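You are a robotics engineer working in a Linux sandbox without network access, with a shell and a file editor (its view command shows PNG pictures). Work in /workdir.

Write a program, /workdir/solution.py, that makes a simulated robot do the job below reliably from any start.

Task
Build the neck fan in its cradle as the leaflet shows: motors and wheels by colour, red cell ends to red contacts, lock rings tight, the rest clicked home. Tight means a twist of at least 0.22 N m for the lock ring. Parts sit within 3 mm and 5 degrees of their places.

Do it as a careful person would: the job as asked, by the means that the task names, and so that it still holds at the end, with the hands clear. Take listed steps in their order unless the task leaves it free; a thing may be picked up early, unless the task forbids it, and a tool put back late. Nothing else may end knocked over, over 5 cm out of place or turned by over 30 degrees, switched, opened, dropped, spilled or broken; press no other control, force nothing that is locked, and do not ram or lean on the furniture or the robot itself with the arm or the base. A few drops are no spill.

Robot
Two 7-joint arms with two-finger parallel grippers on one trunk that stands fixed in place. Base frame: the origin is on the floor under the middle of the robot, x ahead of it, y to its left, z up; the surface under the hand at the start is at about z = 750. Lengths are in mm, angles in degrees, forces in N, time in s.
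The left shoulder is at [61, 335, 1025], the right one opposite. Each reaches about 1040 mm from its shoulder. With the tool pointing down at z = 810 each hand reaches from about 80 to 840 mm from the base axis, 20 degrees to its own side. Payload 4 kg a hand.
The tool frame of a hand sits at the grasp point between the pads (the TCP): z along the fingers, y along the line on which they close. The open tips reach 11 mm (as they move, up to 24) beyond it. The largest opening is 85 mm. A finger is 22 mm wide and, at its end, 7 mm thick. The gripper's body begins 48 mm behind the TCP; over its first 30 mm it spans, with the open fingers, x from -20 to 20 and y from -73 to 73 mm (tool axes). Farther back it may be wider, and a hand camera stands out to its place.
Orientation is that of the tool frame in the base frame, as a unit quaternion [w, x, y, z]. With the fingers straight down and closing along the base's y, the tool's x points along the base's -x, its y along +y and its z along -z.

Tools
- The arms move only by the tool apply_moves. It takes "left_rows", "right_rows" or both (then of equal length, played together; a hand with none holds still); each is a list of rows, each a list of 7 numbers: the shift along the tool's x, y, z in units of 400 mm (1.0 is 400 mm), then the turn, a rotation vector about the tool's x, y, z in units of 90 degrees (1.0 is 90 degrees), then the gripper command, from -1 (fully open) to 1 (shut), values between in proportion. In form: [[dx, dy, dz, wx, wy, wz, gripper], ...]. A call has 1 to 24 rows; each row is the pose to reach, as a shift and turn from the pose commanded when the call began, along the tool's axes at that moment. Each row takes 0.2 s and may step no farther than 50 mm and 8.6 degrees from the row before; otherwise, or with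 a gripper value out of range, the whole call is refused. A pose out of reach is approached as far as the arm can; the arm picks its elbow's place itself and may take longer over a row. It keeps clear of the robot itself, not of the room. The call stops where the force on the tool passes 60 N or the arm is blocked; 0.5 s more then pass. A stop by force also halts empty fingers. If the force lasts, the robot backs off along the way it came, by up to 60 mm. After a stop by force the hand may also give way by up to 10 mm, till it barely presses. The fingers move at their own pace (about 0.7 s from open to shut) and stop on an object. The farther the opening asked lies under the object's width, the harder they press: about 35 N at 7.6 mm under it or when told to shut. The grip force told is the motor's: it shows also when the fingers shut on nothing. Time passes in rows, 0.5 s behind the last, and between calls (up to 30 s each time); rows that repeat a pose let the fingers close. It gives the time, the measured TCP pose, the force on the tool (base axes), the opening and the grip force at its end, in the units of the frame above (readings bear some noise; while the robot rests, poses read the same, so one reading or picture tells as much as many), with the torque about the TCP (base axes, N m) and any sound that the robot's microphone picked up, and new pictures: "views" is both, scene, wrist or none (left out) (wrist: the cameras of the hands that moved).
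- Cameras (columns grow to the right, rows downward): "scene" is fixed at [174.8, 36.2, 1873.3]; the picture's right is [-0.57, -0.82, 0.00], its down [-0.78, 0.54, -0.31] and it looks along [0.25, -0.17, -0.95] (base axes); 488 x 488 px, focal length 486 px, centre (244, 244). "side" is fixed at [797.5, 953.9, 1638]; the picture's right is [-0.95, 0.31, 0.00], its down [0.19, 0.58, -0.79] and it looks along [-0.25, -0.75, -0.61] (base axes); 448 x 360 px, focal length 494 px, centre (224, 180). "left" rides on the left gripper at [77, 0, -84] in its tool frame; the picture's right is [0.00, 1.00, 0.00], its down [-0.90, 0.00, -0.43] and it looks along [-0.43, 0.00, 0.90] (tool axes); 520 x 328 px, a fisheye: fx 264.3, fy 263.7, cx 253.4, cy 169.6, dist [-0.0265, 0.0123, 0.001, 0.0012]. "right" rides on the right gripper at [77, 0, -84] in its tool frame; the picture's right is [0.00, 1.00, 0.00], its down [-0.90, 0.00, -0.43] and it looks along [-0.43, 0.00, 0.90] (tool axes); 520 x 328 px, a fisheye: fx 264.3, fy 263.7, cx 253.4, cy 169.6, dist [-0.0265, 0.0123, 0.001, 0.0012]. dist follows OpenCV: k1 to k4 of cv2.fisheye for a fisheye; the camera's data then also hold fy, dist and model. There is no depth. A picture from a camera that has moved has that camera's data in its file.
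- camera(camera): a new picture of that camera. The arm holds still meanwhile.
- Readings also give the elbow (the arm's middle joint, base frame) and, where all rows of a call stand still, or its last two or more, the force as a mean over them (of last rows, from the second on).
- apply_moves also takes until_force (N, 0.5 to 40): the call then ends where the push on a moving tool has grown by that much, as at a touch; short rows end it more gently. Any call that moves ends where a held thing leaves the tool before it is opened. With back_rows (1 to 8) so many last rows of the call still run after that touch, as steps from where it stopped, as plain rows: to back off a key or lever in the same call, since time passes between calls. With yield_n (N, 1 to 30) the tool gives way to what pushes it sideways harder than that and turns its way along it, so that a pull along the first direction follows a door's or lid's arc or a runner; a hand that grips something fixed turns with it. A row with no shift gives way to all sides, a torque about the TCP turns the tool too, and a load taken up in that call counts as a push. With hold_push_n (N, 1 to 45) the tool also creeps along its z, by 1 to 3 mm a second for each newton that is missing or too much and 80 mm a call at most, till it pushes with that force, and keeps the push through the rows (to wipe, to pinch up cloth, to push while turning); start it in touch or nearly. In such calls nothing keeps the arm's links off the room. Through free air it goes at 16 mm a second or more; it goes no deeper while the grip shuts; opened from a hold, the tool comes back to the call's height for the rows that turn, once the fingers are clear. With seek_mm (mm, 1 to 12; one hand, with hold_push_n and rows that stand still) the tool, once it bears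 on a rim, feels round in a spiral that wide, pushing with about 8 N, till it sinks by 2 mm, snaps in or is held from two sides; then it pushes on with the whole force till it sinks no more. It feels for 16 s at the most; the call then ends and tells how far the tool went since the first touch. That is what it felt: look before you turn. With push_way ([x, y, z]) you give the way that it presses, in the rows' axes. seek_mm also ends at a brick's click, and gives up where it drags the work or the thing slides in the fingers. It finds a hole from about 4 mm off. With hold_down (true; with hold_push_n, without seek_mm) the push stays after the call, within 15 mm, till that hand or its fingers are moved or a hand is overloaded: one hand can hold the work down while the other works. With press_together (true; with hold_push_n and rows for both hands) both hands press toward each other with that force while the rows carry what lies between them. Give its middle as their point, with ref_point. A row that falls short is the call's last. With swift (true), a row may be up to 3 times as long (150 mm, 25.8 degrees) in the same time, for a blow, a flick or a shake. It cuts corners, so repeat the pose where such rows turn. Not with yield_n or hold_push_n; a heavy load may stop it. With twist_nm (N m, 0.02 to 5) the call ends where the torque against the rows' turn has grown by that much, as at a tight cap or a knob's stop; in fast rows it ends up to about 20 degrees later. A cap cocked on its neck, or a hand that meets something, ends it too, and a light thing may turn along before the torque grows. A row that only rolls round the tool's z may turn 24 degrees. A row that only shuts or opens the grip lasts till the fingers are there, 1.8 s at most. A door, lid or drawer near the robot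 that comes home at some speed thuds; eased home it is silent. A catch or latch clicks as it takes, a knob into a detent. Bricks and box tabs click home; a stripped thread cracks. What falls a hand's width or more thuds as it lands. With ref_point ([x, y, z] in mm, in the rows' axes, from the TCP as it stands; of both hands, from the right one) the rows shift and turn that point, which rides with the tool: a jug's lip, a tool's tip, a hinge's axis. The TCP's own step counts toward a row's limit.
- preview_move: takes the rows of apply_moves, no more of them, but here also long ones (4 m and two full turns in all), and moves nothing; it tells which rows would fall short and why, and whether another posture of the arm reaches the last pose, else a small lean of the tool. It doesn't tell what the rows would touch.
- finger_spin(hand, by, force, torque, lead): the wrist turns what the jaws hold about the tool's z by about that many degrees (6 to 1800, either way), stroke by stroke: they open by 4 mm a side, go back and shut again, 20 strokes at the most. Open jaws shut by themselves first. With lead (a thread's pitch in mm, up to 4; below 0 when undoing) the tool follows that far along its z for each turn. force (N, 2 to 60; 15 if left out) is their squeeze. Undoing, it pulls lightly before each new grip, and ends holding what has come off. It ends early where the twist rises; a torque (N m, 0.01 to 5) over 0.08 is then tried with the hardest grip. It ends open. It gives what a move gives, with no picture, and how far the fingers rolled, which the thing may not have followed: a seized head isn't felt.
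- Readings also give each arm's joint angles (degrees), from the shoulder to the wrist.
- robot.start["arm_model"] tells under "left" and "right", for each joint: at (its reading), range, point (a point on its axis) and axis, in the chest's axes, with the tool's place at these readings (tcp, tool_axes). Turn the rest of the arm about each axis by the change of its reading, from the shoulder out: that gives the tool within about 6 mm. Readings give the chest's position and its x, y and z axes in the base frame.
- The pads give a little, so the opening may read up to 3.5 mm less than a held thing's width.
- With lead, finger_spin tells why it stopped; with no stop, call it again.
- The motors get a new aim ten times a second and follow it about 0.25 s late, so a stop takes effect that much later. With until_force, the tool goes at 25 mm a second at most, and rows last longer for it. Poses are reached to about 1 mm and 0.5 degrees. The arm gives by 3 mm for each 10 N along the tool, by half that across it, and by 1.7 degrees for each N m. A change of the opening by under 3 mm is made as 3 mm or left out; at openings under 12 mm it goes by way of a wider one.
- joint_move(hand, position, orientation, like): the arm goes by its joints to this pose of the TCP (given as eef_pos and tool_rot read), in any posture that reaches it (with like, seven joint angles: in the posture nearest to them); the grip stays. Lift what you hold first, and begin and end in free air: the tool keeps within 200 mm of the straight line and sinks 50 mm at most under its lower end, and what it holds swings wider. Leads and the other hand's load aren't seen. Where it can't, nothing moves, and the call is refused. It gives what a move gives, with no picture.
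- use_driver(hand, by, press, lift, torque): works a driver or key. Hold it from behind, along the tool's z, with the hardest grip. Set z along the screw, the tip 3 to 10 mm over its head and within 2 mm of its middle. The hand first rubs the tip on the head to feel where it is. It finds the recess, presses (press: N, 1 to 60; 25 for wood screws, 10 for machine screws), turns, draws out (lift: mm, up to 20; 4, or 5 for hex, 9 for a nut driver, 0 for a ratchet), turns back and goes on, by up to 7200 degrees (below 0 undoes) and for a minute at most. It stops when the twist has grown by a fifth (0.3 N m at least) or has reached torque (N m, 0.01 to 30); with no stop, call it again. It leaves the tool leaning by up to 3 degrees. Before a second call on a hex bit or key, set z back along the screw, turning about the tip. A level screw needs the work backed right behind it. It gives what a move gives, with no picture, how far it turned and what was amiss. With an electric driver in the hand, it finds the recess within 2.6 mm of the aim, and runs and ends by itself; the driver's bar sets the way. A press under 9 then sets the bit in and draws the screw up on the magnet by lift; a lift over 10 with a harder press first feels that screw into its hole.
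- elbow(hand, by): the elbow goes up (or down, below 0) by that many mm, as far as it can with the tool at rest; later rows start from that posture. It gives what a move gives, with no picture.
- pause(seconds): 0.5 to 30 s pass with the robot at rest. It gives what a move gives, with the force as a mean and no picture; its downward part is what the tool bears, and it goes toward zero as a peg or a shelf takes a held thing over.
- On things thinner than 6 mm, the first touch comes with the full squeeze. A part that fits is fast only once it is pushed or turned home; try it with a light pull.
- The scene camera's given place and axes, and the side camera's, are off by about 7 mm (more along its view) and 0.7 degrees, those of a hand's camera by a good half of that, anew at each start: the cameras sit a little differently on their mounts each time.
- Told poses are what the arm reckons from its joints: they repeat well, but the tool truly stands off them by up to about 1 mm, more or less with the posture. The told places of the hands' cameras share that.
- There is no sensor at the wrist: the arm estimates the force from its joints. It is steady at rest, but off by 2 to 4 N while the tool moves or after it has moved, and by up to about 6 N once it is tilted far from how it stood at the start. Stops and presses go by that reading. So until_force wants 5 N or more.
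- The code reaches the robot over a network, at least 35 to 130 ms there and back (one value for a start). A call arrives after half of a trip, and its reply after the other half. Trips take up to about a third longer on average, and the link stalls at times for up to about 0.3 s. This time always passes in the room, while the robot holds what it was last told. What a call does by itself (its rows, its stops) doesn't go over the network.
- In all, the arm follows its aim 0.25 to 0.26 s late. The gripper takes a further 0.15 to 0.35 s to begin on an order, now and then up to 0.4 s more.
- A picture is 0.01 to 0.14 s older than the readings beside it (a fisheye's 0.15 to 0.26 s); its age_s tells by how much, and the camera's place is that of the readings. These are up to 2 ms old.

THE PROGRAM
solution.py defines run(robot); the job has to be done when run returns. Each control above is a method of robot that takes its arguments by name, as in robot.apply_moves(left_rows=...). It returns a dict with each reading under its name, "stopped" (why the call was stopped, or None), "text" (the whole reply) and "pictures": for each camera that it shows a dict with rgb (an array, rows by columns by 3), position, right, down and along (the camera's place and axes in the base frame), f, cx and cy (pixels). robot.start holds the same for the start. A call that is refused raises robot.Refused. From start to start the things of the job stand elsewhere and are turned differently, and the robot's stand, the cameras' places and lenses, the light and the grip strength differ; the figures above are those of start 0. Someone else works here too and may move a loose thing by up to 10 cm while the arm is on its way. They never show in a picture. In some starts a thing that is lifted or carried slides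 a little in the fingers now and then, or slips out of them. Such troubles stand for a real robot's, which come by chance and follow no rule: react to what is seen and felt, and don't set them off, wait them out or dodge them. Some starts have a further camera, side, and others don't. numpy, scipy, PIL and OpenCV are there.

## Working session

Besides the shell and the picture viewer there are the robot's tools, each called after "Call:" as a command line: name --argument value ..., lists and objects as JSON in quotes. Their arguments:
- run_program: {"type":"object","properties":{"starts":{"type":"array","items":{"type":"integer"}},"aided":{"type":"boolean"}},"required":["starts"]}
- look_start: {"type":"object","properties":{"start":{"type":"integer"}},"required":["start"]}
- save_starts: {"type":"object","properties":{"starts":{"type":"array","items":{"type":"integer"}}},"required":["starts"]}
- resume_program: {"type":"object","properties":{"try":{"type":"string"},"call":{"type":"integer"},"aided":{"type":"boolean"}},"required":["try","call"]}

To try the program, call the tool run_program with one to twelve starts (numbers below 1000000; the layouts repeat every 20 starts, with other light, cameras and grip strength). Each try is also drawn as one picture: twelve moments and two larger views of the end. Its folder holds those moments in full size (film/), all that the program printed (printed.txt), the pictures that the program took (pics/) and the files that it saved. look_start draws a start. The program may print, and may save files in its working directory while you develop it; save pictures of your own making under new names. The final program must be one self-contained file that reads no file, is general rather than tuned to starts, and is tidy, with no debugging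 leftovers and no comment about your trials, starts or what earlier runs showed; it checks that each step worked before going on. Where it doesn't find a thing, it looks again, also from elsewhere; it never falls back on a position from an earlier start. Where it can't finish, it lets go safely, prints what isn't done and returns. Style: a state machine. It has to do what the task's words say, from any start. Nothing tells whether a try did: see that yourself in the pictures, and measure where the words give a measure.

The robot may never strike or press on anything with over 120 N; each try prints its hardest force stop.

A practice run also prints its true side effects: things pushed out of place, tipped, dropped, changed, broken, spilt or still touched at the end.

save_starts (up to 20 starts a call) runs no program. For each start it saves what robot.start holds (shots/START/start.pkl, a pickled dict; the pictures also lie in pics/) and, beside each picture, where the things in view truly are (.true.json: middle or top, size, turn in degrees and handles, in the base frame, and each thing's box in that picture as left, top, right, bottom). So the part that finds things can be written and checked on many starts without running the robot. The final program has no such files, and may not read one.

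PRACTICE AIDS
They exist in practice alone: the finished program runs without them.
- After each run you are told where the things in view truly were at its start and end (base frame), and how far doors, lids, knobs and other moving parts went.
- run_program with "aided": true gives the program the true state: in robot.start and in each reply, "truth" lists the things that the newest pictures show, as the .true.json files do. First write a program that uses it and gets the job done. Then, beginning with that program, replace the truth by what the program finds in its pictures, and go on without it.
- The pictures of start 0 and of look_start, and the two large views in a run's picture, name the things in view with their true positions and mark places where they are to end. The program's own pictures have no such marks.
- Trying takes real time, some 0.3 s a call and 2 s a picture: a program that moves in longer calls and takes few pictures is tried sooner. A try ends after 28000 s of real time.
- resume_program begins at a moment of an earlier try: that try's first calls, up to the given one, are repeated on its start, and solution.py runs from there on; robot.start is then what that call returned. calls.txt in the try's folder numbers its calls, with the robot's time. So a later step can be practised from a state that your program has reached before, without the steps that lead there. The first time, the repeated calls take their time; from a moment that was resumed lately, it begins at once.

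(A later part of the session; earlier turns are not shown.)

```bash
cd /workdir; head -c 29000 src/f_machine.py
```

```text
# ---------------------------------------------------------------- the state machine

TRAVEL_Z = 850.0
PARK_Z = 980.0
SURVEY_Z = 1040.0
RING_TORQUE = 0.45      # N m; twice what counts as tight
RING_PITCH = 2.5
GOOD_FIT = 0.3
MOST_SLIDE = 2.5
MOST_TRIES = 14


class State(Enum):
    LOCATE = auto()
    SURVEY = auto()
    PLAN = auto()
    INSPECT = auto()
    SEARCH = auto()
    GRASP = auto()
    CARRY = auto()
    SET_DOWN = auto()
    ALIGN = auto()
    INSERT = auto()
    SCREW = auto()
    CHECK = auto()
    HUNT = auto()
    IDENTIFY = auto()
    RESCUE = auto()
    FINISH = auto()
    DONE = auto()


class Builder:
    """Each state is a method of the same name that returns the next state."""

    def __init__(self, robot):
        self.link = Link(robot)
        self.arms = [Arm(self.link, side) for side in ("left", "right")]
        self.steps = [list(step) for step in STEPS]
        self.filled, self.parts, self.parked = [], [], set()
        self.first_views, self.leads = [], []
        self.room = self.first_room = self.arm = self.move = self.held = self.lost = None
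        self.tries = self.surveys = 0

    def run(self):
        state = State.LOCATE
        while state is not State.DONE:
            try:
                if self.held is not None and self.arm.opening < self.move.part.kind.width - 5:
                    raise Dropped
                state = getattr(self, state.name.lower())()
            except Dropped:
                state = self.after_drop(state)
            except self.link.robot.Refused as refusal:
                print(f"A move was refused: {refusal}")
                state = State.DONE if state is State.FINISH else State.FINISH
        missing = [str(seat) for step in self.steps for seat in step]
        print("Not done: " + ", ".join(missing) if missing else "The neck fan is built.")

    # -- getting about

    def travel(self, arm, target, height=TRAVEL_Z, hold=0):
        """Goes up, across and down to a pose; beside the leaflet it keeps to the robot's side of it."""
        front = arm.band.at[0] + 80
        start = arm.pose
        height = max(height, min(start.at[2], target.at[2]))
        stops = [Pose(np.array([min(pose.at[0], front), pose.at[1], max(pose.at[2], height)]), pose.axes)
                 for pose in (start, target)]
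        if start.at[2] < height - 3:
            arm.shift((height - start.at[2]) * UP)
        if distance(start.at, target.at) > 130:
            for stop, end in zip(stops, (start, target)):
                if distance(stop.at, end.at) > 15:
                    arm.move(stop)
        if target.at[2] < height - 3:
            arm.move(target.shifted((height - target.at[2]) * UP))
        arm.move(target, hold)

    def park(self, arm):
        if arm not in self.parked:
            side = arm.band.at[1] + (540 if arm.side == "left" else -430)
            place = (390.0, arm.sign * max(arm.sign * side, 330.0), PARK_Z)
            self.travel(arm, Pose.of(*place, arm.bearing(place) + 180), TRAVEL_Z + 40)
            self.parked.add(arm)

    def take_up(self, arm):
        """Makes this the working arm and gets the other out of its way."""
        for other in self.arms:
            if other is not arm:
                self.park(other)
        self.parked.discard(arm)
        self.arm = arm

    def rise(self, arm):
        arm.shift(max(TRAVEL_Z + 10 - arm.pose.at[2], 0) * UP)

    def look_from(self, arm, hand):
        self.take_up(arm)
        arm.gap = FULL_OPENING
        self.travel(arm, arm.leaning(hand), hold=2)
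        arm.raise_elbow()
        return arm.look()

    def look_over(self, arm, point):
        """A picture of a wide patch of the table round a point."""
        return self.look_from(arm, Pose.of(point[0], point[1], SURVEY_Z, arm.bearing(point) + 180))

    def look_round(self, point):
        """Close pictures of a point from three sides, by the arm that gets there best."""
        def cost(arm, hand):
            return min(posture_cost(arm, hand, self.room), 50) + distance(hand.at, point) / 40

        def vantage(arm, twist):
            over = Pose.of(*point[:2], TRAVEL_Z + 10, arm.bearing(point) + twist)
            toward = np.append((arm.shoulder - over.at)[:2], 0) / distance(arm.shoulder, point)
            return min((arm.leaning(over.shifted(back * toward)) for back in (0, 40, 80, 120)),
                       key=lambda hand: cost(arm, hand))

        tours = {arm: [vantage(arm, twist) for twist in (120, 180, 240)] for arm in self.arms}
        arm = min(tours, key=lambda arm: sum(cost(arm, hand) for hand in tours[arm]))
        return [self.look_from(arm, hand) for hand in tours[arm] if cost(arm, hand) < 15]

    # -- measuring

    @property
    def built(self):
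        """The solids of the band with all that has been fitted so far."""
        return BAND + [solid for seat in self.filled for solid in seat.solids]

    def fit_mount(self, arm, views, body, reaches):
        """Fits the band's pose and the seat of the arm's camera together."""
        def poses(values):
            return (Pose.of(*values[:2], PLATE_Z, values[2]),
                    Pose(CAMERA_IN_HAND.at + values[3:6], CAMERA_IN_HAND.axes @ turn(*values[6:])))

        def place(view, values):
            band, mount = poses(values)
            return (view.hand @ mount).inverse @ band

        guess = [*arm.band.at[:2], arm.band.yaw, *(arm.mount.at - CAMERA_IN_HAND.at),
                 *rotation_vector(CAMERA_IN_HAND.axes.T @ arm.mount.axes)]
        values, quality = fit_edges(views, body, place, guess, [8, 8, 3, 3, 3, 3, 0.4, 0.4, 0.4], reaches)
        arm.band, arm.mount = poses(values)
        return quality

    def calibrate(self, arm, views):
        """Looks at the cradle with the hand turned to several sides."""
        self.fit_mount(arm, views, Body(PLATE), (10, 6, 4))
        views = views[:2]
        for twist in (180, 135, 95, 225, 262):
            centre = arm.band((0.0, 0.0, 0.0))
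            views.append(self.look_from(arm, Pose.of(*centre[:2], PLATE_Z + 125, arm.bearing(centre) + twist)))
            self.fit_mount(arm, views, Body(*CRADLE), (7, 4, 3))
        return self.fit_mount(arm, views, Body(*CRADLE, *BAND), (3, 2, 2))

    def fit_part(self, part, views):
        """Refines the pose of a part that lies on the table; a cell may also lie on its rest, or half on it."""
        def place(view, values):
            return view.camera.inverse @ Pose.of(*values)

        def fit(z, loose):
            spread = [4, 4, 3 * loose, 6 if part.kind.period else 0.01, 5 * loose]
            guess = [*part.pose.at[:2], z, part.pose.yaw, 0.0]
            values, quality = fit_edges(views, part.kind.body, place, guess, spread, (7, 4, 3, 2, 2))
            return Pose.of(*values), quality - 0.08 * loose

        lies = [(TABLE_Z, 0.002)]
        if part.kind is CELL:
            lies = lies + [(REST_Z, 0.002), (REST_Z, 1.0)] if len(views) > 1 else [((TABLE_Z + REST_Z) / 2, 0.002)]
        return max((fit(*lie) for lie in lies), key=lambda fit: fit[1])

    def fit_held(self, view):
        """Measures the part in the hand, where it may have slid since it was gripped."""
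        move = self.move

        def place(view, values):
            return view.arm.mount.inverse @ held_pose(values, move.grasp_yaw)

        def fit(guess, spread):
            return fit_edges([view], move.part.kind.body, place, guess, spread, (3, 2, 2))

        known = np.array([*self.held.at, (self.held @ Pose.of(yaw=move.grasp_yaw)).pitch])
        firm = fit(known, (1.0, 0.5, 0.05, 0.1))
        slid = max((fit(known + (0, 0, z, 0), (0.3, 0.4, 1.0, 1.0)) for z in np.arange(-9, 10, 1.5)),
                   key=lambda fit: fit[1])
        values, quality = slid if slid[1] > firm[1] + 0.08 else firm
        return held_pose(values, move.grasp_yaw), quality

    def fit_band(self, arm, view):
        """Measures the band near the seat in hand, as it has some play in its cradle."""
        def place(view, values):
            return view.camera.inverse @ Pose.of(*values[:2], PLATE_Z, values[2])

        body = Body(*self.built, *(replace(solid, shows="") for solid in CRADLE))
        values, quality = fit_edges([view], body, place, [*arm.band.at[:2], arm.band.yaw], (1.5, 1.5, 0.15), (4, 3, 2, 2))
        return Pose.of(*values[:2], PLATE_Z, values[2]) if quality > GOOD_FIT else arm.band

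    def loose_parts(self, view, centre, radius):
        """The parts that a picture shows round a point, outside the cradle and the leaflet."""
        area = (max(centre[0] - radius, WORK_AREA[0]), min(centre[0] + radius, WORK_AREA[1]),
                centre[1] - radius, centre[1] + radius)
        return [part for part in spot_parts(view, area)
                if not within(PLATE.size, *view.arm.band.inverse(part.pose.at)[:2])]

    def note_parts(self, sightings):
        """Keeps the best sightings of each kind, as many as there are seats left for it."""
        seats = [seat for step in self.steps for seat in step]
        sightings = distinct(sightings)
        self.parts = [part for kind in KINDS for part in
                      [part for part in sightings if part.kind is kind][:sum(seat.kind is kind for seat in seats)]]

    # -- the states

    def locate(self):
        """Finds the cradle, in the first pictures or else in new ones."""
        def views():
            yield from (View(arm, self.link.readings["pictures"][arm.side]) for arm in self.arms)
            for x, arm in itertools.product((480.0, 600.0, 360.0), self.arms):
                arm.move(Pose.of(x, 200.0 * arm.sign, SURVEY_Z + 50, 180), hold=2)
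                yield arm.look()

        for view in views():
            for _, pose in TopView(view, WORK_AREA, 4.0).match(BAND_PROBES, 360.0, PLATE_Z, 0.6)[:1]:
                for arm in self.arms:
                    arm.band = pose
                return State.SURVEY
        print("The cradle is not to be seen.")
        return State.DONE

    def survey(self):
        """Looks over the whole table; a later survey does so from other places."""
        if self.surveys == 4:
            return State.FINISH
        offset = (0.0, 45.0, -40.0, 20.0)[self.surveys]
        self.surveys += 1
        views = []
        for arm in self.arms:
            stops = [(x + offset / 4, arm.band.at[1] + arm.sign * (y - offset), SURVEY_Z, 180, pitch)
                     for y, order in ((390, 1), (130, -1)) for x, pitch in ((400, 0), (500, 0), (600, 15))[::order]]
            seen = [self.look_from(arm, Pose.of(*stop)) for stop in stops]
            views += seen
            if not self.first_views and self.calibrate(arm, [seen[4], seen[3], seen[5]]) < GOOD_FIT:
                return State.SURVEY
        self.room = Room(views, self.arm.band, CRADLE + self.built)
        if not self.first_views:
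            self.first_views, self.first_room = views, self.room
        self.note_parts([part for view in views for part in self.loose_parts(view, view.hand.at, 300)])
        return State.PLAN

    def plan(self):
        """Chooses part, arm and grip for a seat of the first step that isn't done."""
        if not self.steps or not self.count_try():
            return State.FINISH
        seats = self.steps[0]
        moves = {(seat, part): best_move(self.arms, part, seat, self.room, self.parts)
                 for seat in seats for part in self.parts if part.kind is seat.kind}
        costs = {match: move.cost if move else RELAY_COST for match, move in moves.items()}
        choices = [choice for choice in itertools.combinations(moves, len(seats))
                   if all(len(set(column)) == len(seats) for column in zip(*choice))]
        if not choices:
            return State.SURVEY
        seat, part = min(min(choices, key=lambda choice: sum(map(costs.get, choice))), key=costs.get)
        self.move = moves[seat, part] or self.plan_relay(part, seat)
        return State.INSPECT if self.move else self.lose(part)

    def plan_relay(self, part, seat):
        """For a part that no arm can both reach and seat: a way to lay it down between the arms."""
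        arm = min(self.arms, key=lambda arm: distance(arm.shoulder, part.pose.at))
        between = (340.0, 0.0)
        place = Room([self.look_over(arm, between)], arm.band, CRADLE).free_place(self.arms)
        return best_relay(self.arms, part, seat, place, self.room, self.parts)

    def inspect(self):
        """Looks at the part from close by, and again from just over it."""
        move = self.move
        arm, part = move.arm, move.part
        over = Pose.of(*part.pose.at[:2], TRAVEL_Z, part.pose.yaw + move.grasp_yaw)
        view = self.look_from(arm, over @ Pose.of(x=40, y=55 * np.sign(over.inverse(arm.shoulder)[1])))
        sightings = [seen for seen in distinct(self.loose_parts(view, part.pose.at, 110)) if seen.kind is part.kind]
        if not sightings:
            return State.SEARCH
        seen = min(sightings, key=lambda seen: distance(seen.pose.at, part.pose.at))
        turned = wrap(seen.pose.yaw - part.pose.yaw, part.kind.period) if part.kind.period else 0.0
        moved = distance(seen.pose.at, part.pose.at)
        part.pose = Pose.of(*seen.pose.at, part.pose.yaw + turned)
        part.pose, _ = self.fit_part(part, [view])
        if moved > 20 or abs(turned) > 20:
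            return State.PLAN

        arm.gap = part.kind.width + APPROACH_PLAY
        hover = part.kind.body.height - part.kind.grip_z + 14
        arm.move(grasp_pose(arm, part.kind, part.pose, move.grasp_yaw).shifted(hover * UP), hold=3)
        close = arm.look()
        pose, quality = self.fit_part(part, [close])
        if quality < GOOD_FIT or distance(pose.at, part.pose.at) > 4:
            return State.SEARCH
        part.pose, _ = self.fit_part(part, [view, close])
        return State.GRASP

    def search(self):
        """Looks from higher up for a part that isn't where it was."""
        part = self.move.part
        self.rise(self.arm)
        for seen in distinct(self.loose_parts(self.look_over(self.arm, part.pose.at), part.pose.at, 230)):
            if seen.kind is part.kind and seen.score > 0.6 and not self.is_known(seen.pose.at, part):
                if self.tries < 4 or distance(seen.pose.at, part.pose.at) > 20:
                    part.pose = seen.pose
                    return State.PLAN
        return self.lose(part)

    def is_known(self, point, but=None):
        return any(distance(point, part.pose.at) < 22 for part in self.parts if part is not but)

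    def grasp(self):
        move = self.move
        arm, part = move.arm, move.part
        if self.pinch(grasp_pose(arm, part.kind, part.pose, move.grasp_yaw), part.kind.width, 4.0):
            self.held = in_hand(arm.pose, part.pose, move.grasp_yaw)
            return State.CARRY
        return State.PLAN if self.tries < 3 else self.lose(part)

    def pinch(self, hand, width, short):
        """Comes down, to within `short` of a pose, and shuts the fingers. True if they hold something this wide."""
        arm, gap = self.arm, self.arm.gap
        if arm.descend(hand, stages=(6.0, 0.0)):
            arm.shift(1.5 * UP)
        if arm.pose.at[2] < hand.at[2] + short:
            arm.set_gap(0.0)
            if -short < arm.opening - width < 2.5:
                return True
            arm.set_gap(gap)
        self.rise(arm)
        return False

    def count_try(self):
        self.tries += 1
        return self.tries <= MOST_TRIES

    def carry(self):
        """Brings the part over its goal, no higher than it takes to clear the band."""
        move = self.move
        goal = move.arm.band @ move.goal if move.seat else move.goal
        highest = PLATE_Z + max(solid.top for solid in self.built)
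        over = goal.shifted((highest + 14 - goal.at[2]) * UP) @ self.held.inverse
        self.travel(move.arm, over, over.at[2], hold=3)
        return State.ALIGN if move.seat else State.SET_DOWN

    def put_back(self):
        """Sends the held part back to where it lay, to be gripped anew."""
        self.move = replace(self.move, goal=self.move.part.pose, seat=None)
        return State.CARRY

    def set_down(self):
        move = self.move
        move.arm.lower((move.goal @ self.held.inverse).shifted(-10 * UP))
        move.part.pose = move.goal
        self.let_go(APPROACH_PLAY)
        self.rise(move.arm)
        return State.PLAN

    def let_go(self, play):
        self.held = None
        self.arm.set_gap(self.move.part.kind.width + play)

    def align(self):
        """Measures the held part and its seat in one picture."""
        arm = self.move.arm
        view = arm.look()
        gripped = self.held
        self.held, quality = self.fit_held(view)
        if (np.linalg.norm(self.held.at - gripped.at) > MOST_SLIDE or quality < GOOD_FIT) and self.tries < 6:
            return self.put_back()
        view.hide((view.hand @ self.held)(self.move.part.kind.body.hull))
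        arm.band = self.fit_band(arm, view)
        return State.INSERT

    def insert(self):
        """Lowers the part into its seat and pushes it home."""
        move = self.move
        arm, kind = move.arm, move.part.kind
        home = arm.band @ move.goal @ self.held.inverse
        self.link.clicks = 0
        touched = arm.descend(home.shifted((kind.rim + 2) * UP))
        if kind is CELL:
            self.lay_in(arm, home)
        elif not touched:
            arm.lower(home.shifted(-5 * UP))
        gentle = kind in (RED_WHEEL, BLUE_WHEEL, CELL)      # pressed in the grip, these would wedge
        if not gentle and arm.pose.at[2] - home.at[2] > kind.rests + 1.8:
            arm.seek(4, 10)
        if self.link.clicks < 1 and arm.pose.at[2] - home.at[2] > (9.0 if gentle else kind.rests + 2.5):
            return self.put_back()
        if kind is RING:
            return State.SCREW
        if kind.push and not gentle and self.link.clicks < 1:
            arm.press(kind.push)
        self.let_go(kind.play)
        return State.CHECK

    def lay_in(self, arm, home):
        """Tries a cell at several places between its contacts. The fingers stay over the tray's walls."""
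        for along in (0.0, 1.2, -1.2, 2.4, -2.4, 3.6, -3.6):
            aim = home @ Pose.of(x=along)
            if along:
                arm.move(aim.shifted((arm.pose.at[2] + 3 - aim.at[2]) * UP), hold=1)
            arm.lower(aim.shifted(4 * UP))
            if arm.pose.at[2] - home.at[2] < CELL.rests + 2:
                return

    def screw(self):
        """Turns the lock ring down until the twist rises."""
        move = self.move
        arm = move.arm
        upright = Pose.of(*(arm.band @ move.goal).at[:2], arm.pose.at[2], arm.pose.yaw)
        if np.degrees(np.linalg.norm(arm.pose.axes[:2, 2])) > 1.5:
            self.let_go(RING.play)
            arm.move(upright)
        self.held = None
        reply = self.link.call("finger_spin", hand=arm.side, by=1200, torque=RING_TORQUE, lead=RING_PITCH)
        tight, rolled = "twist" in (reply["stopped"] or ""), reply["fingers rolled"]
        if tight and rolled < 300:      # too soon, so it sits askew
            self.link.call("finger_spin", hand=arm.side, by=-rolled - 120, lead=-RING_PITCH)
        self.link.clicks = int(tight and rolled >= 300)
        arm.gap = 0.0
        self.let_go(RING.play)
        return State.CHECK

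    def check(self):
        """Counts the part as fitted if it has clicked or come tight and stands at the right height."""
        move = self.move
        home = self.link.clicks >= 1 if move.part.kind.feel_gap is None else self.feel_home()
        self.rise(move.arm)
        if not home:
            return self.lose(move.part, (move.arm.band @ move.goal).at)
        self.filled.append(move.seat)
        self.parts.remove(move.part)
        self.steps = [rest for step in self.steps if (rest := [seat for seat in step if seat is not move.seat])]
        self.tries = 0
        return State.PLAN

    def feel_home(self):
        """Feels the part's height with the fingertips, and presses it home if it isn't yet."""
        arm, kind = self.arm, self.move.part.kind
        top = (arm.band @ self.move.goal)((kind.body.height + finger_reach(kind.feel_gap)) * UP)
        top = Pose.of(*top, arm.pose.yaw)

        def excess():
            arm.lower(top.shifted(-4 * UP))
            return arm.pose.at[2] - top.at[2]

        arm.shift((top.at[2] + 16 - arm.pose.at[2]) * UP)
        arm.set_gap(kind.feel_gap)
        if arm.opening > kind.feel_gap + 4:
            self.let_go(kind.play)
            return False
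        arm.move(top.shifted(11 * UP))
        proud = excess()
        for radius in (3.5, 4.5, 5.5) if kind is not RING else ():
            if kind.rests + 1.5 < proud < 10:
                arm.stir(radius)
                arm.move(top.shifted((proud + 2) * UP))
                proud = excess()
        if kind.push and (self.link.clicks < 1 or proud > 1.2) and -1.8 < proud < kind.rests + 1.5:
            arm.press(kind.push + 4)
            proud = arm.pose.at[2] - top.at[2]
        return abs(proud) < 1.8 and (self.link.clicks >= 1 or kind is GRILLE or (kind.push and proud < 0.2))

    def after_drop(self, state):
        """Picks up the thread after the part has left the fingers."""
        if state is State.INSERT:
            self.let_go(self.move.part.kind.play)
            return State.CHECK
        self.held = None
        self.rise(self.arm)
        return self.lose(self.lost if state is State.RESCUE else self.move.part, self.arm.pose.at)

    def lose(self, part, *leads):
        """Strikes a part from the known ones, noting where it may be."""
        self.parts = [other for other in self.parts if other is not part]
        self.lost, self.leads = part, [*leads, part.pose(part.kind.body.height / 2 * UP)]
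        return State.HUNT if self.count_try() else State.FINISH

    def hunt(self):
        """Looks for the lost part by taking the first pictures of the table again and comparing them."""
        views = [self.look_from(first.arm, first.hand) for first in self.first_views]
        self.room = Room(views, self.arm.band, CRADLE + self.built)
        for view, seat in itertools.product(views, self.filled):
            view.hide((view.arm.band @ seat.pose)(seat.kind.body.hull))
        things = [thing for thing in new_things(views, self.first_views)
                  if self.room.clearance[self.room.cells(thing[None])] > -20 and not self.is_known(thing)]
        things.sort(key=lambda thing: self.first_room.small[self.room.cells(thing[None])][0])
        self.leads = things[:5] + self.leads
        return State.IDENTIFY

    def identify(self):
        """Looks closely at the next lead, to tell whether the lost part is there and how it lies."""
        if not self.leads:
            return State.SURVEY
        part, point = self.lost, self.leads.pop(0)[:2]
        views = self.look_round(point)
        if not views:
            return State.IDENTIFY
        heights = self.room.ground[self.room.cells(disc(30) + point)] - TABLE_Z
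        pose, quality = fit_lie(part.kind, views, point, TABLE_Z + 8 * np.unique(np.append(heights / 8, 0).round()))
        if quality < 0.5 or colour_share(part.kind, views, pose) < 0.2 or self.is_known(pose.at):
            return State.IDENTIFY
        part.pose = pose
        self.room.leave_out(part)
        surround = pose(at_height(outline(part.kind.body.hull[:, :2].max(axis=0) + 14)[0], 0.0))
        standing = abs(pose.pitch if part.kind is CELL else pose.tilt) < 6 and abs(pose.at[2] - TABLE_Z) < 3
        if standing and self.room.clash(surround) < 1 and any(grasps(arm, part, self.room, []) for arm in self.arms):
            part.pose = Pose.of(*pose.at[:2], TABLE_Z, pose.yaw)
            self.parts.append(part)
            return State.PLAN
        return State.RESCUE

    def rescue(self):
        """Turns the fallen part over, or lays it where there is room to do so."""
        part = self.lost
        ways = sorted((way for arm in self.arms for way in rescues(arm, part, self.room) if way.cost < math.inf),
                      key=lambda way: way.cost)
        for way in ways[:3]:
            arm = way.arm
            self.take_up(arm)
            arm.gap = way.width + APPROACH_PLAY
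            self.stand_over(way.grip)
            arm.move(way.grip.shifted(40 * UP), hold=2)
            if self.pinch(way.grip, way.width, 8.0):
                self.lay_down(way, (arm.pose.inverse @ part.pose)(part.kind.body.hull))
                return self.lose(part, way.release.at)
            self.stand_over(way.grip)
        return self.lose(part)

    def stand_over(self, hand):
        self.travel(self.arm, self.arm.leaning(Pose.of(*hand.at[:2], TRAVEL_Z + 15, hand.yaw)))

    def lay_down(self, way, hull):
        """Carries a fallen part to its new place and lowers it until it, or nearly the hand, is on the table."""
        arm = way.arm
        self.stand_over(way.grip)
        self.stand_over(way.release)
        hand = way.release(np.vstack([finger_points(way.width, APPROACH_PLAY), HAND_POINTS]))
        release = way.release.shifted((TABLE_Z - min(way.release(hull)[:, 2].min() + 5, hand[:, 2].min() - 3)) * UP)
        arm.move(release.shifted(50 * UP))
        arm.lower(release)
        arm.set_gap(way.width + APPROACH_PLAY)
        self.stand_over(release)

    def finish(self):
        """Lays down what is still held and takes both hands away."""
        if self.held is not None:
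            self.arm.lower(self.arm.pose.shifted(-90 * UP))
            self.let_go(self.move.part.kind.play)
        for arm in sorted(self.arms, key=lambda arm: arm.pose.at[2]):
            self.park(arm)
        return State.DONE


def run(robot):
    Builder(robot).run()
```

```bash
cd /workdir; tail -c +29001 src/f_machine.py; echo ------; cat dev.py; cat res.sh build.sh tr.sh; awk '{if($3>m)m=$3}END{print m}' /tmp/mem.txt
```

```text
------
"""dev wrapper: logs states, fits and truth to trace.txt / log.pkl (keeps the tool reply short)"""
import sys,pickle,time,traceback,importlib,numpy as np
sys.path.insert(0,'/workdir')
import main as M
NM={'red wheel':'red blower wheel','blue wheel':'blue blower wheel','cell':'battery cell'}
OUT=[];LOG=[];ST={'truth':[],'t0':time.time()}
def say(*a): OUT.append(' '.join(str(np.round(x,2).tolist()) if isinstance(x,(np.ndarray,np.floating)) else (f'{x:.2f}' if isinstance(x,float) else str(x)) for x in a))
def things(r):
    t=r.get('truth'); return (t['things'] if isinstance(t,dict) else t) or []
def near(name,p):
    c=[t for t in ST['truth'] if t['name']==NM.get(name,name)]
    if not c: return ''
    t=min(c,key=lambda t:np.linalg.norm(np.array(t['centre'])-p)); return f"TRUE {t['centre']} y{t['yaw']} t{t['tilt']} z{t['foot_top_z']}"
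def hook(cls,name,after):
    f=getattr(cls,name)
    def g(s,*a,**k):
        r=f(s,*a,**k); after(s,r,*a,**k); return r
    setattr(cls,name,g)
def pp(p): return np.array([*p.at,p.yaw,p.pitch])
def snapshot(kw):
    b=ST['b']; arm=[a for a in b.arms if a.side==kw['camera']]
    if not arm: return None
    arm=arm[0]; P=lambda p:None if p is None else (p.at.copy(),p.axes.copy()); m=b.move
    return dict(state=ST['snap'][-1][0],mount=P(arm.mount),band=P(arm.band),held=P(b.held),kind=m and m.part.kind.name,pose=m and P(m.part.pose),gy=m and m.grasp_yaw,goal=m and P(m.goal),filled=[str(x) for x in b.filled],truth=ST['truth'])
import io,os,json
class Pk(pickle.Pickler):
    def persistent_id(s,o):
        if isinstance(o,M.Kind): return ('kind',o.name)
        if isinstance(o,M.Seat): return ('seat',str(o))
        if isinstance(o,M.Link): return ('link',0)
        if isinstance(o,(M.View,M.Room)):
            if id(o) not in ST['big']: ST['big'][id(o)]=o
            return ('big',id(o))
def load_state(b,blob,big):
    made={}
    class U(pickle.Unpickler):
        def persistent_load(s,p):
            if p[0]=='kind': return [k for k in M.KINDS if k.name==p[1]][0]
            if p[0]=='seat': return [x for st in M.STEPS for x in st if str(x)==p[1]][0]
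            if p[0]=='big':
                if p[1] not in made:
                    o=big[p[1]]
                    if isinstance(o,tuple):
                        class L: readings=o[2]
                        o=M.View(M.Arm(L,o[0]),o[1]); o.rd=L.readings
                    made[p[1]]=o
                return made[p[1]]
            return b.link if p[0]=='link' else None
    d=U(io.BytesIO(blob)).load()
    for a in d['arms']:
        fresh=M.Arm(b.link,a.side).__dict__; a.__dict__={**fresh,**a.__dict__}
    b.__dict__.update(d)
    for v in b.first_views: v.arm=[a for a in b.arms if a.side==v.arm.side][0]
def save_state(b,n):
    f=io.BytesIO(); Pk(f).dump(b.__dict__); ST['states'][len(LOG)+ST['base'],n]=f.getvalue()
def install(robot):
    call=M.Link.call
    def logged(s,control,**kw):
        try: r=getattr(s.robot,control)(**kw)
        except Exception as e: say('   EXC',control,e); raise
        if 'left_eef_pos' in r and things(r) is not None: pass
        if things(r): ST['truth']=things(r)
        LOG.append((control,kw,r,r if 'left_eef_pos' in r else s.readings,snapshot(kw) if control=='camera' else None))
        ex=[l[:110] for l in r['text'].split('\n') if l.startswith(('heard','stopped','fingers rolled','the left tool','the right tool')) or 'reach' in l]
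        ex=[l for l in ex if 'as much as was asked' not in l and 'force on the tool changed' not in l]
        if ex: say('     #%d'%(len(LOG)+ST['base']),*ex)
        class R:
            pass
        rr=R(); setattr(rr,control,lambda **k:r); real=s.robot; s.robot=rr
        try: return call(s,control,**kw)
        finally: s.robot=real
    M.Link.call=logged
    B=M.Builder
    for st in M.State:
        n=st.name.lower()
        if hasattr(B,n):
            def mk(n,f):
                def g(s):
                    say(f"{n} #{len(LOG)+ST['base']} t={s.link.readings['time_s']:.0f}"); ST['snap'].append((n,len(LOG))); save_state(s,n)
                    r=f(s)
                    if n=='plan' and r is M.State.INSPECT:
                        m=s.move; say('== ',m.seat or 'RELAY '+m.part.kind.name,m.arm.side,'cost',float(m.cost),'from',pp(m.part.pose)[:4].round(),'gy',m.grasp_yaw,'goal',pp(m.goal).round())
                    if n=='survey': say('  parts',' | '.join(f"{p.kind.name} {p.pose.at[0]:.0f},{p.pose.at[1]:.0f} {p.score:.2f}" for p in s.parts))
                    if n=='grasp': say('  opening',s.move.arm.opening,'held',pp(s.held) if s.held else None)
                    return r
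                return g
            setattr(B,n,mk(n,getattr(B,n)))
    ST['snap']=[]
    hook(M.Arm,'look',lambda s,r:setattr(r,'rd',{k:v for k,v in s.link.readings.items() if k.startswith(('left','right'))}))
    def tru(k,p):
        return near(k.name,p)
    fl=M.fit_lie
    def fit_lie(k,V,p,floors):
        r=fl(k,V,p,floors); c=r[0]((0,0,k.body.height/2)); say('  lie at',np.round(p),len(V),'floors',np.array(floors),'->',c.round(1),'tilt',round(r[0].tilt),'q',r[1],'col',float(M.colour_share(k,V,r[0])),tru(k,c)); return r
    M.fit_lie=fit_lie
    hook(B,'hunt',lambda s,r:say('  leads',[np.round(l[:2]).tolist() for l in s.leads]))
    hook(B,'pinch',lambda s,r,h,w,sh:say('  pinch',r,'width',float(w),'opening',s.arm.opening) if not r or ST['snap'][-1][0]=='rescue' else None)
    ld=B.lay_down
    def lay_down(s,way,hull):
        say('  way',way.arm.side,'cost',float(way.cost),'grip',pp(way.grip).round(),'release',pp(way.release).round(),'tilt',round(way.release.tilt)); ld(s,way,hull)
    B.lay_down=lay_down
    if ST.get('inject'):
        carry=B.carry; seen=set()
        def throw(s):
            m=s.move; rng=ST['rng']
            if m.seat is None or str(m.seat) in seen or not ST['inject'](m.seat,rng): return carry(s)
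            seen.add(str(m.seat)); arm=m.arm; P=M.Pose; f=rng.uniform(.1,.8); p=(1-f)*m.part.pose.at[:2]+f*(arm.band@m.goal).at[:2]; p[0]=np.clip(p[0],380,600)
            on=M.within(M.PLATE.size,*arm.band.inverse((*p,0))[:2],130)
            pitch=rng.choice([-50,70,70,70]); z=(850 if on else 815)+rng.uniform(0,25); d=arm.bearing(p)+(100 if pitch>0 else 200); flick=rng.integers(2)
            say('   ! THROW at',p.round(),'pitch',pitch)
            arm.shift((880-arm.pose.at[2])*M.UP); arm.move(P.of(*p,900,d)); arm.move(P.of(*p,z,d,pitch)); arm.gap=85.; v=rng.uniform(-10,10,2)
            try: arm.play([P.of(*(p+v*i),z+4*i,d,pitch-np.sign(pitch)*22*max(0,i-2)*flick) for i in range(1,6)],swift=True)
            except M.Dropped: pass
            arm.move(P.of(*p,900,d)); raise M.Dropped
        B.carry=throw
    hook(B,'calibrate',lambda s,r,arm,v:say('  calib',arm.side,'q',r,'band',pp(arm.band)[[0,1,3]],'mount',arm.mount.at-M.CAMERA_IN_HAND.at,M.rotation_vector(M.CAMERA_IN_HAND.axes.T@arm.mount.axes)))
    hook(B,'fit_part',lambda s,r,p,v:say('  fit',len(v),pp(r[0]),'q',r[1],near(p.kind.name,r[0].at) if len(v)==2 or r[1]<.3 else ''))
    def fh(s,r,v):
        k=s.move.part.kind; c=(0,0,k.body.height/2+.2); e=(v.hand@s.held)(c); t=[t for t in ST['truth'] if t['name']==NM.get(k.name,k.name)]
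        t=min(t,key=lambda t:np.linalg.norm(t['centre']-e)) if t else None
        say('  held fit moved',r[0](c)-s.held(c),'q',r[1],*(('TRUE moved',(v.hand.axes.T@(t['centre']-e)).round(1),'tilt',t['tilt']) if t else ()))
    hook(B,'fit_held',fh)
    hook(B,'fit_band',lambda s,r,arm,v:say('  band',pp(r)[[0,1,3]],'same' if r is arm.band else ''))
    def rel(arm):
        b=ST['b']; m=b.move
        if not m or not m.seat or ST['snap'][-1][0] not in('insert','check','take_out','screw'): return arm.pose.at
        g=arm.band@m.goal
        if b.held is not None: return (arm.pose@b.held).at-g.at
        return arm.pose.at-g((m.part.kind.body.height+M.finger_reach(arm.gap))*M.UP)
    hook(M.Arm,'lower',lambda s,r,t:say('    touch',rel(s)) if r else None)
    hook(M.Arm,'descend',lambda s,r,t,**k:say('    descended err',s.pose.at-t.at))
    ease=M.Arm.ease
    def e2(s): say('    pushed',rel(s),'load',s.load,'clicks',s.link.clicks); ease(s)
    M.Arm.ease=e2
    hook(M.Arm,'stir',lambda s,r,*a:say('    stir',*a))
    hook(M.Arm,'seek',lambda s,r,*a:say('    seek done'))
def run(robot,resume=None,inject=None,seed=0):
    ST['inject']=inject; ST['rng']=np.random.default_rng(seed+int(abs(robot.start['left_eef_pos'][0])*10)); ST['big']={}
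    importlib.reload(M); OUT.clear(); LOG.clear(); install(robot); b=ST['b']=M.Builder(robot); c0=time.process_time(); ST['states']={}; ST['base']=0
    if things(robot.start): ST['truth']=things(robot.start)
    if resume:
        d,call,name=resume; ST['base']=call
        load_state(b,pickle.load(open(f'/workdir/runs/{d}/states.pkl','rb'))[call,name],pickle.load(open(f'/workdir/runs/{d}/big.pkl','rb')))
        M.Builder.locate=lambda s:M.State[name.upper()]
    try: b.run()
    except Exception: say(traceback.format_exc()); print(traceback.format_exc()[-600:])
    finally:
        say('cpu',time.process_time()-c0)
        open('trace.txt','w').write('\n'.join(OUT)+'\n'); pickle.dump((robot.start,LOG),open('log.pkl','wb')); pickle.dump(ST['states'],open('states.pkl','wb'))
        pickle.dump({k:(o.arm.side,o.lens,o.rd) if isinstance(o,M.View) else o for k,o in ST['big'].items()},open('big.pkl','wb'))
#!/bin/sh
# res.sh [rundir call state] : writes the dev solution.py ; INJ='lambda seat,rng: ...' throws parts
cd /workdir; ./build.sh; R=None
if [ -n "$1" ]; then R="(\"$(basename runs/$1*)\",$2,\"$3\")"; fi
printf 'import sys\nsys.path.insert(0,"/workdir")\nimport importlib,dev\nimportlib.reload(dev)\ndef run(robot): dev.run(robot,%s,%s,%s)\n' "$R" "${INJ:-None}" "${SEED:-0}" > solution.py
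#!/bin/sh
cd /workdir && cat src/[a-z]_*.py > main.py
#!/bin/sh
# tr.sh run [from-pattern] : condensed trace
awk -v p="${2:-.}" '$0~p{f=1} f' /workdir/runs/$1_*/trace.txt | grep -v '^  fit 1\|^plan\|^carry\|^align\|^grasp\|descended\|^  band' | cut -c1-170
2984
```

```bash
cd /workdir; for s in 21 30; do echo "=== $s"; grep 'lie at\|leads\|way\|pinch\|THROW\|==\|reach\|^survey\|^finish' runs/029_start$s/trace.txt | cut -c1-210 | awk '/THROW/{f=1} f' | tail -60; done
```

```text
=== 21
==  cell (red side) left cost 13.64 from [492.0, -138.0, 750.0, 18.0] gy 180.00 goal [-68.0, -12.0, 5.0, -90.0, -0.0]
  pinch False width 18.00 opening 32.30
  leads [[546.0, 219.0], [492.0, -138.0]]
     #522 left hand out of reach, approached as far as the arm can: row 1
  lie at [546.0, 219.0] 3 floors [750.0] -> [529.0, 219.0, 761.6] tilt 6 q 0.39 col 0.00 TRUE [618.0, 9.0, 773.0] y0.0 t22 z[761.0, 785.0]
  lie at [492.0, -138.0] 3 floors [750.0, 758.0, 766.0] -> [492.1, -137.7, 759.7] tilt 1 q 0.82 col 0.66 TRUE [492.0, -138.0, 759.0] y108.0 t0 z[750.0, 768.0]
  pinch True width 18.00 opening 15.20
  way right cost 8.34 grip [492.0, -138.0, 781.0, -162.0, -0.0] release [368.0, -16.0, 750.0, 136.0, -0.0] tilt 0
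  leads [[491.0, -140.0], [545.0, 219.0], [493.0, -138.0], [492.0, -138.0]]
  lie at [491.0, -140.0] 3 floors [750.0, 758.0, 766.0] -> [490.8, -132.9, 759.5] tilt 1 q 0.84 col 0.67 TRUE [491.0, -133.0, 759.0] y108.0 t30 z[747.0, 771.0]
  pinch False width 18.00 opening 32.30
  pinch False width 18.00 opening 32.30
  pinch False width 18.00 opening 32.30
  leads [[491.0, -140.0], [545.0, 218.0], [491.0, -133.0]]
  lie at [491.0, -140.0] 3 floors [750.0, 758.0, 766.0] -> [490.8, -133.0, 759.5] tilt 1 q 0.84 col 0.66 TRUE [491.0, -133.0, 759.0] y108.0 t30 z[747.0, 771.0]
  pinch False width 18.00 opening 31.70
  pinch False width 18.00 opening 32.00
  pinch False width 18.00 opening 32.00
  leads [[491.0, -140.0], [546.0, 219.0], [491.0, -133.0]]
  lie at [491.0, -140.0] 3 floors [750.0, 758.0, 766.0] -> [490.7, -132.8, 759.1] tilt 0 q 0.83 col 0.67 TRUE [491.0, -133.0, 759.0] y108.0 t30 z[747.0, 771.0]
  pinch False width 18.00 opening 32.30
  pinch False width 18.00 opening 32.00
  pinch False width 18.00 opening 32.00
  leads [[491.0, -140.0], [546.0, 218.0], [491.0, -133.0]]
  lie at [491.0, -140.0] 3 floors [750.0, 758.0, 766.0] -> [490.9, -132.7, 759.6] tilt 1 q 0.83 col 0.66 TRUE [491.0, -133.0, 759.0] y108.0 t30 z[747.0, 771.0]
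  pinch False width 18.00 opening 32.30
  pinch False width 18.00 opening 32.00
  pinch False width 18.00 opening 32.00
  leads [[491.0, -140.0], [545.0, 219.0], [491.0, -133.0]]
  lie at [491.0, -140.0] 3 floors [750.0, 758.0, 766.0] -> [490.7, -132.7, 759.5] tilt 1 q 0.83 col 0.66 TRUE [491.0, -133.0, 759.0] y108.0 t30 z[747.0, 771.0]
  pinch False width 18.00 opening 31.70
  pinch False width 18.00 opening 32.00
  pinch False width 18.00 opening 32.00
  leads [[491.0, -140.0], [545.0, 219.0], [491.0, -133.0]]
  lie at [491.0, -140.0] 3 floors [750.0, 758.0, 766.0] -> [490.8, -132.8, 759.1] tilt 1 q 0.82 col 0.66 TRUE [491.0, -133.0, 759.0] y108.0 t30 z[747.0, 771.0]
  pinch False width 18.00 opening 31.70
  pinch False width 18.00 opening 32.00
  pinch False width 18.00 opening 32.00
  leads [[491.0, -140.0], [545.0, 219.0], [491.0, -133.0]]
  lie at [491.0, -140.0] 3 floors [750.0, 758.0, 766.0] -> [491.0, -132.8, 759.4] tilt 0 q 0.85 col 0.66 TRUE [491.0, -133.0, 759.0] y108.0 t30 z[747.0, 771.0]
  pinch False width 18.00 opening 31.70
  pinch False width 18.00 opening 32.00
  pinch False width 18.00 opening 32.00
  leads [[491.0, -140.0], [545.0, 219.0], [491.0, -133.0]]
     #989 right hand out of reach, approached as far as the arm can: row 1
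  lie at [491.0, -140.0] 3 floors [750.0, 758.0, 766.0] -> [490.6, -132.9, 759.4] tilt 4 q 0.85 col 0.67 TRUE [491.0, -133.0, 759.0] y108.0 t30 z[747.0, 771.0]
  pinch False width 18.00 opening 31.70
  pinch False width 18.00 opening 32.30
  pinch False width 18.00 opening 32.30
  leads [[490.0, -141.0], [545.0, 219.0], [491.0, -133.0]]
  lie at [490.0, -141.0] 3 floors [750.0, 758.0] -> [490.8, -132.7, 759.4] tilt 1 q 0.83 col 0.66 TRUE [491.0, -133.0, 759.0] y108.0 t30 z[747.0, 771.0]
  pinch False width 18.00 opening 31.70
  pinch False width 18.00 opening 32.00
  pinch False width 18.00 opening 32.00
  leads [[491.0, -140.0], [545.0, 218.0], [491.0, -133.0]]
  lie at [491.0, -140.0] 3 floors [750.0, 758.0, 766.0] -> [490.8, -132.7, 759.5] tilt 4 q 0.83 col 0.66 TRUE [491.0, -133.0, 759.0] y108.0 t30 z[747.0, 771.0]
  pinch False width 18.00 opening 32.00
  pinch False width 18.00 opening 31.70
  pinch False width 18.00 opening 31.70
finish #1139 t=1744
=== 30
     #314 left hand out of reach, approached as far as the arm can: row 1
  lie at [501.0, 23.0] 3 floors [750.0, 758.0, 774.0] -> [502.0, 21.1, 766.9] tilt 88 q 0.75 col 0.52 TRUE [502.0, 22.0, 767.0] y162.0 t90 z[754.0, 779.0]
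  pinch False width 17.42 opening 31.20
  pinch False width 17.42 opening 31.20
  pinch False width 17.42 opening 31.20
  leads [[501.0, 23.0], [502.0, 21.0]]
  lie at [501.0, 23.0] 3 floors [750.0, 758.0, 774.0] -> [501.7, 21.6, 765.6] tilt 89 q 0.72 col 0.54 TRUE [502.0, 22.0, 767.0] y162.0 t90 z[754.0, 779.0]
  pinch False width 17.42 opening 31.60
  pinch False width 17.42 opening 31.60
  pinch False width 17.42 opening 31.60
     #423 right hand out of reach, approached as far as the arm can: row 1
  leads [[501.0, 23.0], [502.0, 22.0]]
     #439 left hand out of reach, approached as far as the arm can: row 1
  lie at [501.0, 23.0] 3 floors [750.0, 758.0, 774.0] -> [501.8, 21.6, 766.1] tilt 89 q 0.74 col 0.54 TRUE [502.0, 22.0, 767.0] y162.0 t90 z[754.0, 779.0]
  pinch False width 17.43 opening 31.20
  pinch False width 17.43 opening 31.20
  pinch False width 17.43 opening 31.20
     #491 right hand out of reach, approached as far as the arm can: row 1
  leads [[501.0, 23.0], [502.0, 22.0]]
  lie at [501.0, 23.0] 3 floors [750.0, 758.0, 774.0] -> [502.0, 21.6, 766.1] tilt 89 q 0.70 col 0.54 TRUE [502.0, 22.0, 767.0] y162.0 t90 z[754.0, 779.0]
  pinch False width 17.42 opening 31.20
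  pinch False width 17.42 opening 31.60
  pinch False width 17.42 opening 31.60
  leads [[501.0, 22.0], [502.0, 22.0]]
  lie at [501.0, 22.0] 3 floors [750.0, 758.0, 774.0] -> [501.7, 20.9, 766.4] tilt 88 q 0.75 col 0.63 TRUE [502.0, 22.0, 767.0] y162.0 t90 z[754.0, 779.0]
  pinch False width 17.52 opening 31.20
  pinch False width 17.52 opening 31.60
  pinch False width 17.52 opening 31.60
     #598 left hand out of reach, approached as far as the arm can: row 1
  leads [[502.0, 22.0], [502.0, 21.0]]
  lie at [502.0, 22.0] 3 floors [750.0, 758.0, 774.0] -> [502.2, 21.3, 766.2] tilt 91 q 0.79 col 0.54 TRUE [502.0, 22.0, 767.0] y162.0 t90 z[754.0, 779.0]
  pinch False width 17.42 opening 31.60
  pinch False width 17.42 opening 31.60
  pinch False width 17.42 opening 31.60
     #664 left hand out of reach, approached as far as the arm can: row 1
  leads [[502.0, 23.0], [502.0, 21.0]]
  lie at [502.0, 23.0] 3 floors [750.0, 758.0, 774.0] -> [502.1, 21.4, 766.1] tilt 91 q 0.75 col 0.53 TRUE [502.0, 22.0, 767.0] y162.0 t90 z[754.0, 779.0]
  pinch False width 17.42 opening 31.60
  pinch False width 17.42 opening 31.60
  pinch False width 17.42 opening 31.60
     #727 left hand out of reach, approached as far as the arm can: row 1
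  leads [[501.0, 23.0], [502.0, 21.0]]
  lie at [501.0, 23.0] 3 floors [750.0, 758.0, 774.0] -> [502.2, 21.3, 766.3] tilt 88 q 0.75 col 0.54 TRUE [502.0, 22.0, 767.0] y162.0 t90 z[754.0, 779.0]
  pinch False width 17.43 opening 31.60
  pinch False width 17.43 opening 31.90
  pinch False width 17.43 opening 31.90
     #791 left hand out of reach, approached as far as the arm can: row 1
  leads [[502.0, 23.0], [502.0, 21.0]]
  lie at [502.0, 23.0] 3 floors [750.0, 758.0, 774.0] -> [502.3, 21.5, 766.0] tilt 90 q 0.70 col 0.55 TRUE [502.0, 22.0, 767.0] y162.0 t90 z[754.0, 779.0]
  pinch False width 17.43 opening 31.20
  pinch False width 17.43 opening 31.60
  pinch False width 17.43 opening 31.60
     #867 right hand out of reach, approached as far as the arm can: row 1
  leads [[501.0, 21.0], [502.0, 22.0]]
     #879 left hand out of reach, approached as far as the arm can: row 1
  lie at [501.0, 21.0] 3 floors [750.0, 758.0, 774.0] -> [502.0, 21.3, 765.4] tilt 90 q 0.75 col 0.51 TRUE [502.0, 22.0, 767.0] y162.0 t90 z[754.0, 779.0]
  pinch False width 17.42 opening 31.20
  pinch False width 17.42 opening 31.20
  pinch False width 17.42 opening 31.20
finish #910 t=1382
```

```bash
cd /workdir; for s in 21 30; do echo "=== $s"; awk '/THROW/{n=NR} {a[NR]=$0} END{}' runs/029_start$s/trace.txt; done; grep -n 'THROW\|==' runs/029_start21/trace.txt | cut -c1-150; grep -n -A45 '==  cell (red side) left cost 13.64' runs/029_start21/trace.txt | cut -c1-200 | head -90
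```

```text
=== 21
=== 30
8:==  red motor (red side) right cost 0.46 from [349.0, -19.0, 750.0, -0.0] gy 225.0 goal [-68.0, -96.0, 11.0, -0.0, -0.0]
28:==  blue motor (blue side) right cost 3.32 from [336.0, 176.0, 750.0, -0.0] gy 240.0 goal [68.0, -96.0, 11.0, 15.0, -0.0]
48:==  red wheel (red side) right cost 0.46 from [328.0, -223.0, 750.0, -0.0] gy 195.0 goal [-68.0, -96.0, 17.0, 30.0, -0.0]
56:   ! THROW at [392.0, -160.0] pitch 70
81:==  red wheel (red side) right cost 0.46 from [376.0, -14.0, 750.0, 1.0] gy 225.0 goal [-68.0, -96.0, 17.0, -0.0, -0.0]
101:==  blue wheel (blue side) left cost 4.86 from [387.0, 211.0, 750.0, -0.0] gy 165.0 goal [68.0, -96.0, 17.0, -60.0, -0.0]
121:==  intake grille (red side) left cost 1.19 from [404.0, 369.0, 750.0, -0.0] gy 180.0 goal [-68.0, -96.0, 25.0, -0.0, -0.0]
127:==  intake grille (red side) left cost 1.19 from [402.0, 317.0, 750.0, -0.0] gy 180.0 goal [-68.0, -96.0, 25.0, -0.0, -0.0]
145:==  intake grille (blue side) right cost 2.54 from [500.0, -383.0, 750.0, -0.0] gy 180.0 goal [68.0, -96.0, 25.0, 75.0, -0.0]
163:==  lock ring (red side) left cost 1.19 from [660.0, 342.0, 750.0, -0.0] gy 180.0 goal [-68.0, -96.0, 21.0, -0.0, -0.0]
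183:==  lock ring (blue side) right cost 2.53 from [582.0, -340.0, 750.0, -0.0] gy 180.0 goal [68.0, -96.0, 21.0, 75.0, -0.0]
202:==  cell (blue side) left cost 8.60 from [563.0, 217.0, 750.0, -180.0] gy 0.00 goal [68.0, -12.0, 5.0, -90.0, -0.0]
219:==  cell (red side) left cost 14.71 from [493.0, -137.0, 750.0, 20.0] gy 180.00 goal [-68.0, -12.0, 5.0, -90.0, -0.0]
230:==  cell (red side) left cost 13.64 from [493.0, -138.0, 750.0, 18.0] gy 180.00 goal [-68.0, -12.0, 5.0, -90.0, -0.0]
240:==  cell (red side) left cost 13.64 from [492.0, -138.0, 750.0, 18.0] gy 180.00 goal [-68.0, -12.0, 5.0, -90.0, -0.0]
230:==  cell (red side) left cost 13.64 from [493.0, -138.0, 750.0, 18.0] gy 180.00 goal [-68.0, -12.0, 5.0, -90.0, -0.0]
231-inspect #473 t=757
232-  fit 1 [492.39, -137.09, 752.0, 18.08, -0.0] q 0.77 
233-  fit 1 [493.4, -137.57, 752.0, 17.81, -0.0] q 0.76 
234-  fit 2 [492.4, -137.81, 750.0, 17.87, 0.0] q 0.77 TRUE [492.0, -138.0, 759.0] y108.0 t0 z[750.0, 768.0]
235-grasp #477 t=760
236-    descended err [1.0, -0.19, 4.91]
237-  pinch False width 18.00 opening 32.30
238-  opening 32.30 held None
239-plan #480 t=764
240:==  cell (red side) left cost 13.64 from [492.0, -138.0, 750.0, 18.0] gy 180.00 goal [-68.0, -12.0, 5.0, -90.0, -0.0]
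241-inspect #480 t=764
242-  fit 1 [492.24, -137.21, 752.0, 18.14, 0.0] q 0.81 
243-  fit 1 [493.59, -137.18, 752.0, 18.05, -0.0] q 0.72 
244-  fit 2 [492.45, -137.7, 750.0, 18.07, 0.0] q 0.75 TRUE [492.0, -138.0, 759.0] y108.0 t0 z[750.0, 768.0]
245-grasp #484 t=767
246-    touch [492.7, -138.0, 785.3]
247-    descended err [0.25, -0.3, 4.91]
248-  pinch False width 18.00 opening 32.30
249-  opening 32.30 held None
250-hunt #490 t=774
251-  leads [[546.0, 219.0], [492.0, -138.0]]
252-identify #515 t=802
253-     #522 left hand out of reach, approached as far as the arm can: row 1
254-  lie at [546.0, 219.0] 3 floors [750.0] -> [529.0, 219.0, 761.6] tilt 6 q 0.39 col 0.00 TRUE [618.0, 9.0, 773.0] y0.0 t22 z[761.0, 785.0]
255-identify #523 t=818
256-  lie at [492.0, -138.0] 3 floors [750.0, 758.0, 766.0] -> [492.1, -137.7, 759.7] tilt 1 q 0.82 col 0.66 TRUE [492.0, -138.0, 759.0] y108.0 t0 z[750.0, 768.0]
257-rescue #531 t=833
258-    descended err [0.73, -0.1, 3.67]
259-  pinch True width 18.00 opening 15.20
260-  way right cost 8.34 grip [492.0, -138.0, 781.0, -162.0, -0.0] release [368.0, -16.0, 750.0, 136.0, -0.0] tilt 0
261-     #537 stopped in row 2 (right hand): the held thing left the tool; the commanded pose is now the measured one
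262-hunt #538 t=850
263-  leads [[491.0, -140.0], [545.0, 219.0], [493.0, -138.0], [492.0, -138.0]]
264-identify #565 t=880
265-  lie at [491.0, -140.0] 3 floors [750.0, 758.0, 766.0] -> [490.8, -132.9, 759.5] tilt 1 q 0.84 col 0.67 TRUE [491.0, -133.0, 759.0] y108.0 t30 z[747.0, 771.0]
266-rescue #571 t=889
267-    touch [491.1, -133.7, 791.1]
268-    descended err [0.33, -0.74, 10.29]
269-  pinch False width 18.00 opening 32.30
270-    touch [490.3, -133.2, 791.2]
271-    descended err [-0.47, -0.24, 10.39]
272-  pinch False width 18.00 opening 32.30
273-    touch [490.3, -133.2, 791.2]
274-    descended err [-0.47, -0.24, 10.39]
275-  pinch False width 18.00 opening 32.30
276-hunt #599 t=940
277-  leads [[491.0, -140.0], [545.0, 218.0], [491.0, -133.0]]
278-identify #625 t=970
279-  lie at [491.0, -140.0] 3 floors [750.0, 758.0, 766.0] -> [490.8, -133.0, 759.5] tilt 1 q 0.84 col 0.66 TRUE [491.0, -133.0, 759.0] y108.0 t30 z[747.0, 771.0]
280-rescue #631 t=980
281-    touch [491.0, -133.1, 790.5]
282-    descended err [0.14, -0.12, 9.65]
283-  pinch False width 18.00 opening 31.70
284-    touch [490.8, -132.9, 791.4]
285-    descended err [-0.06, 0.08, 10.55]
```

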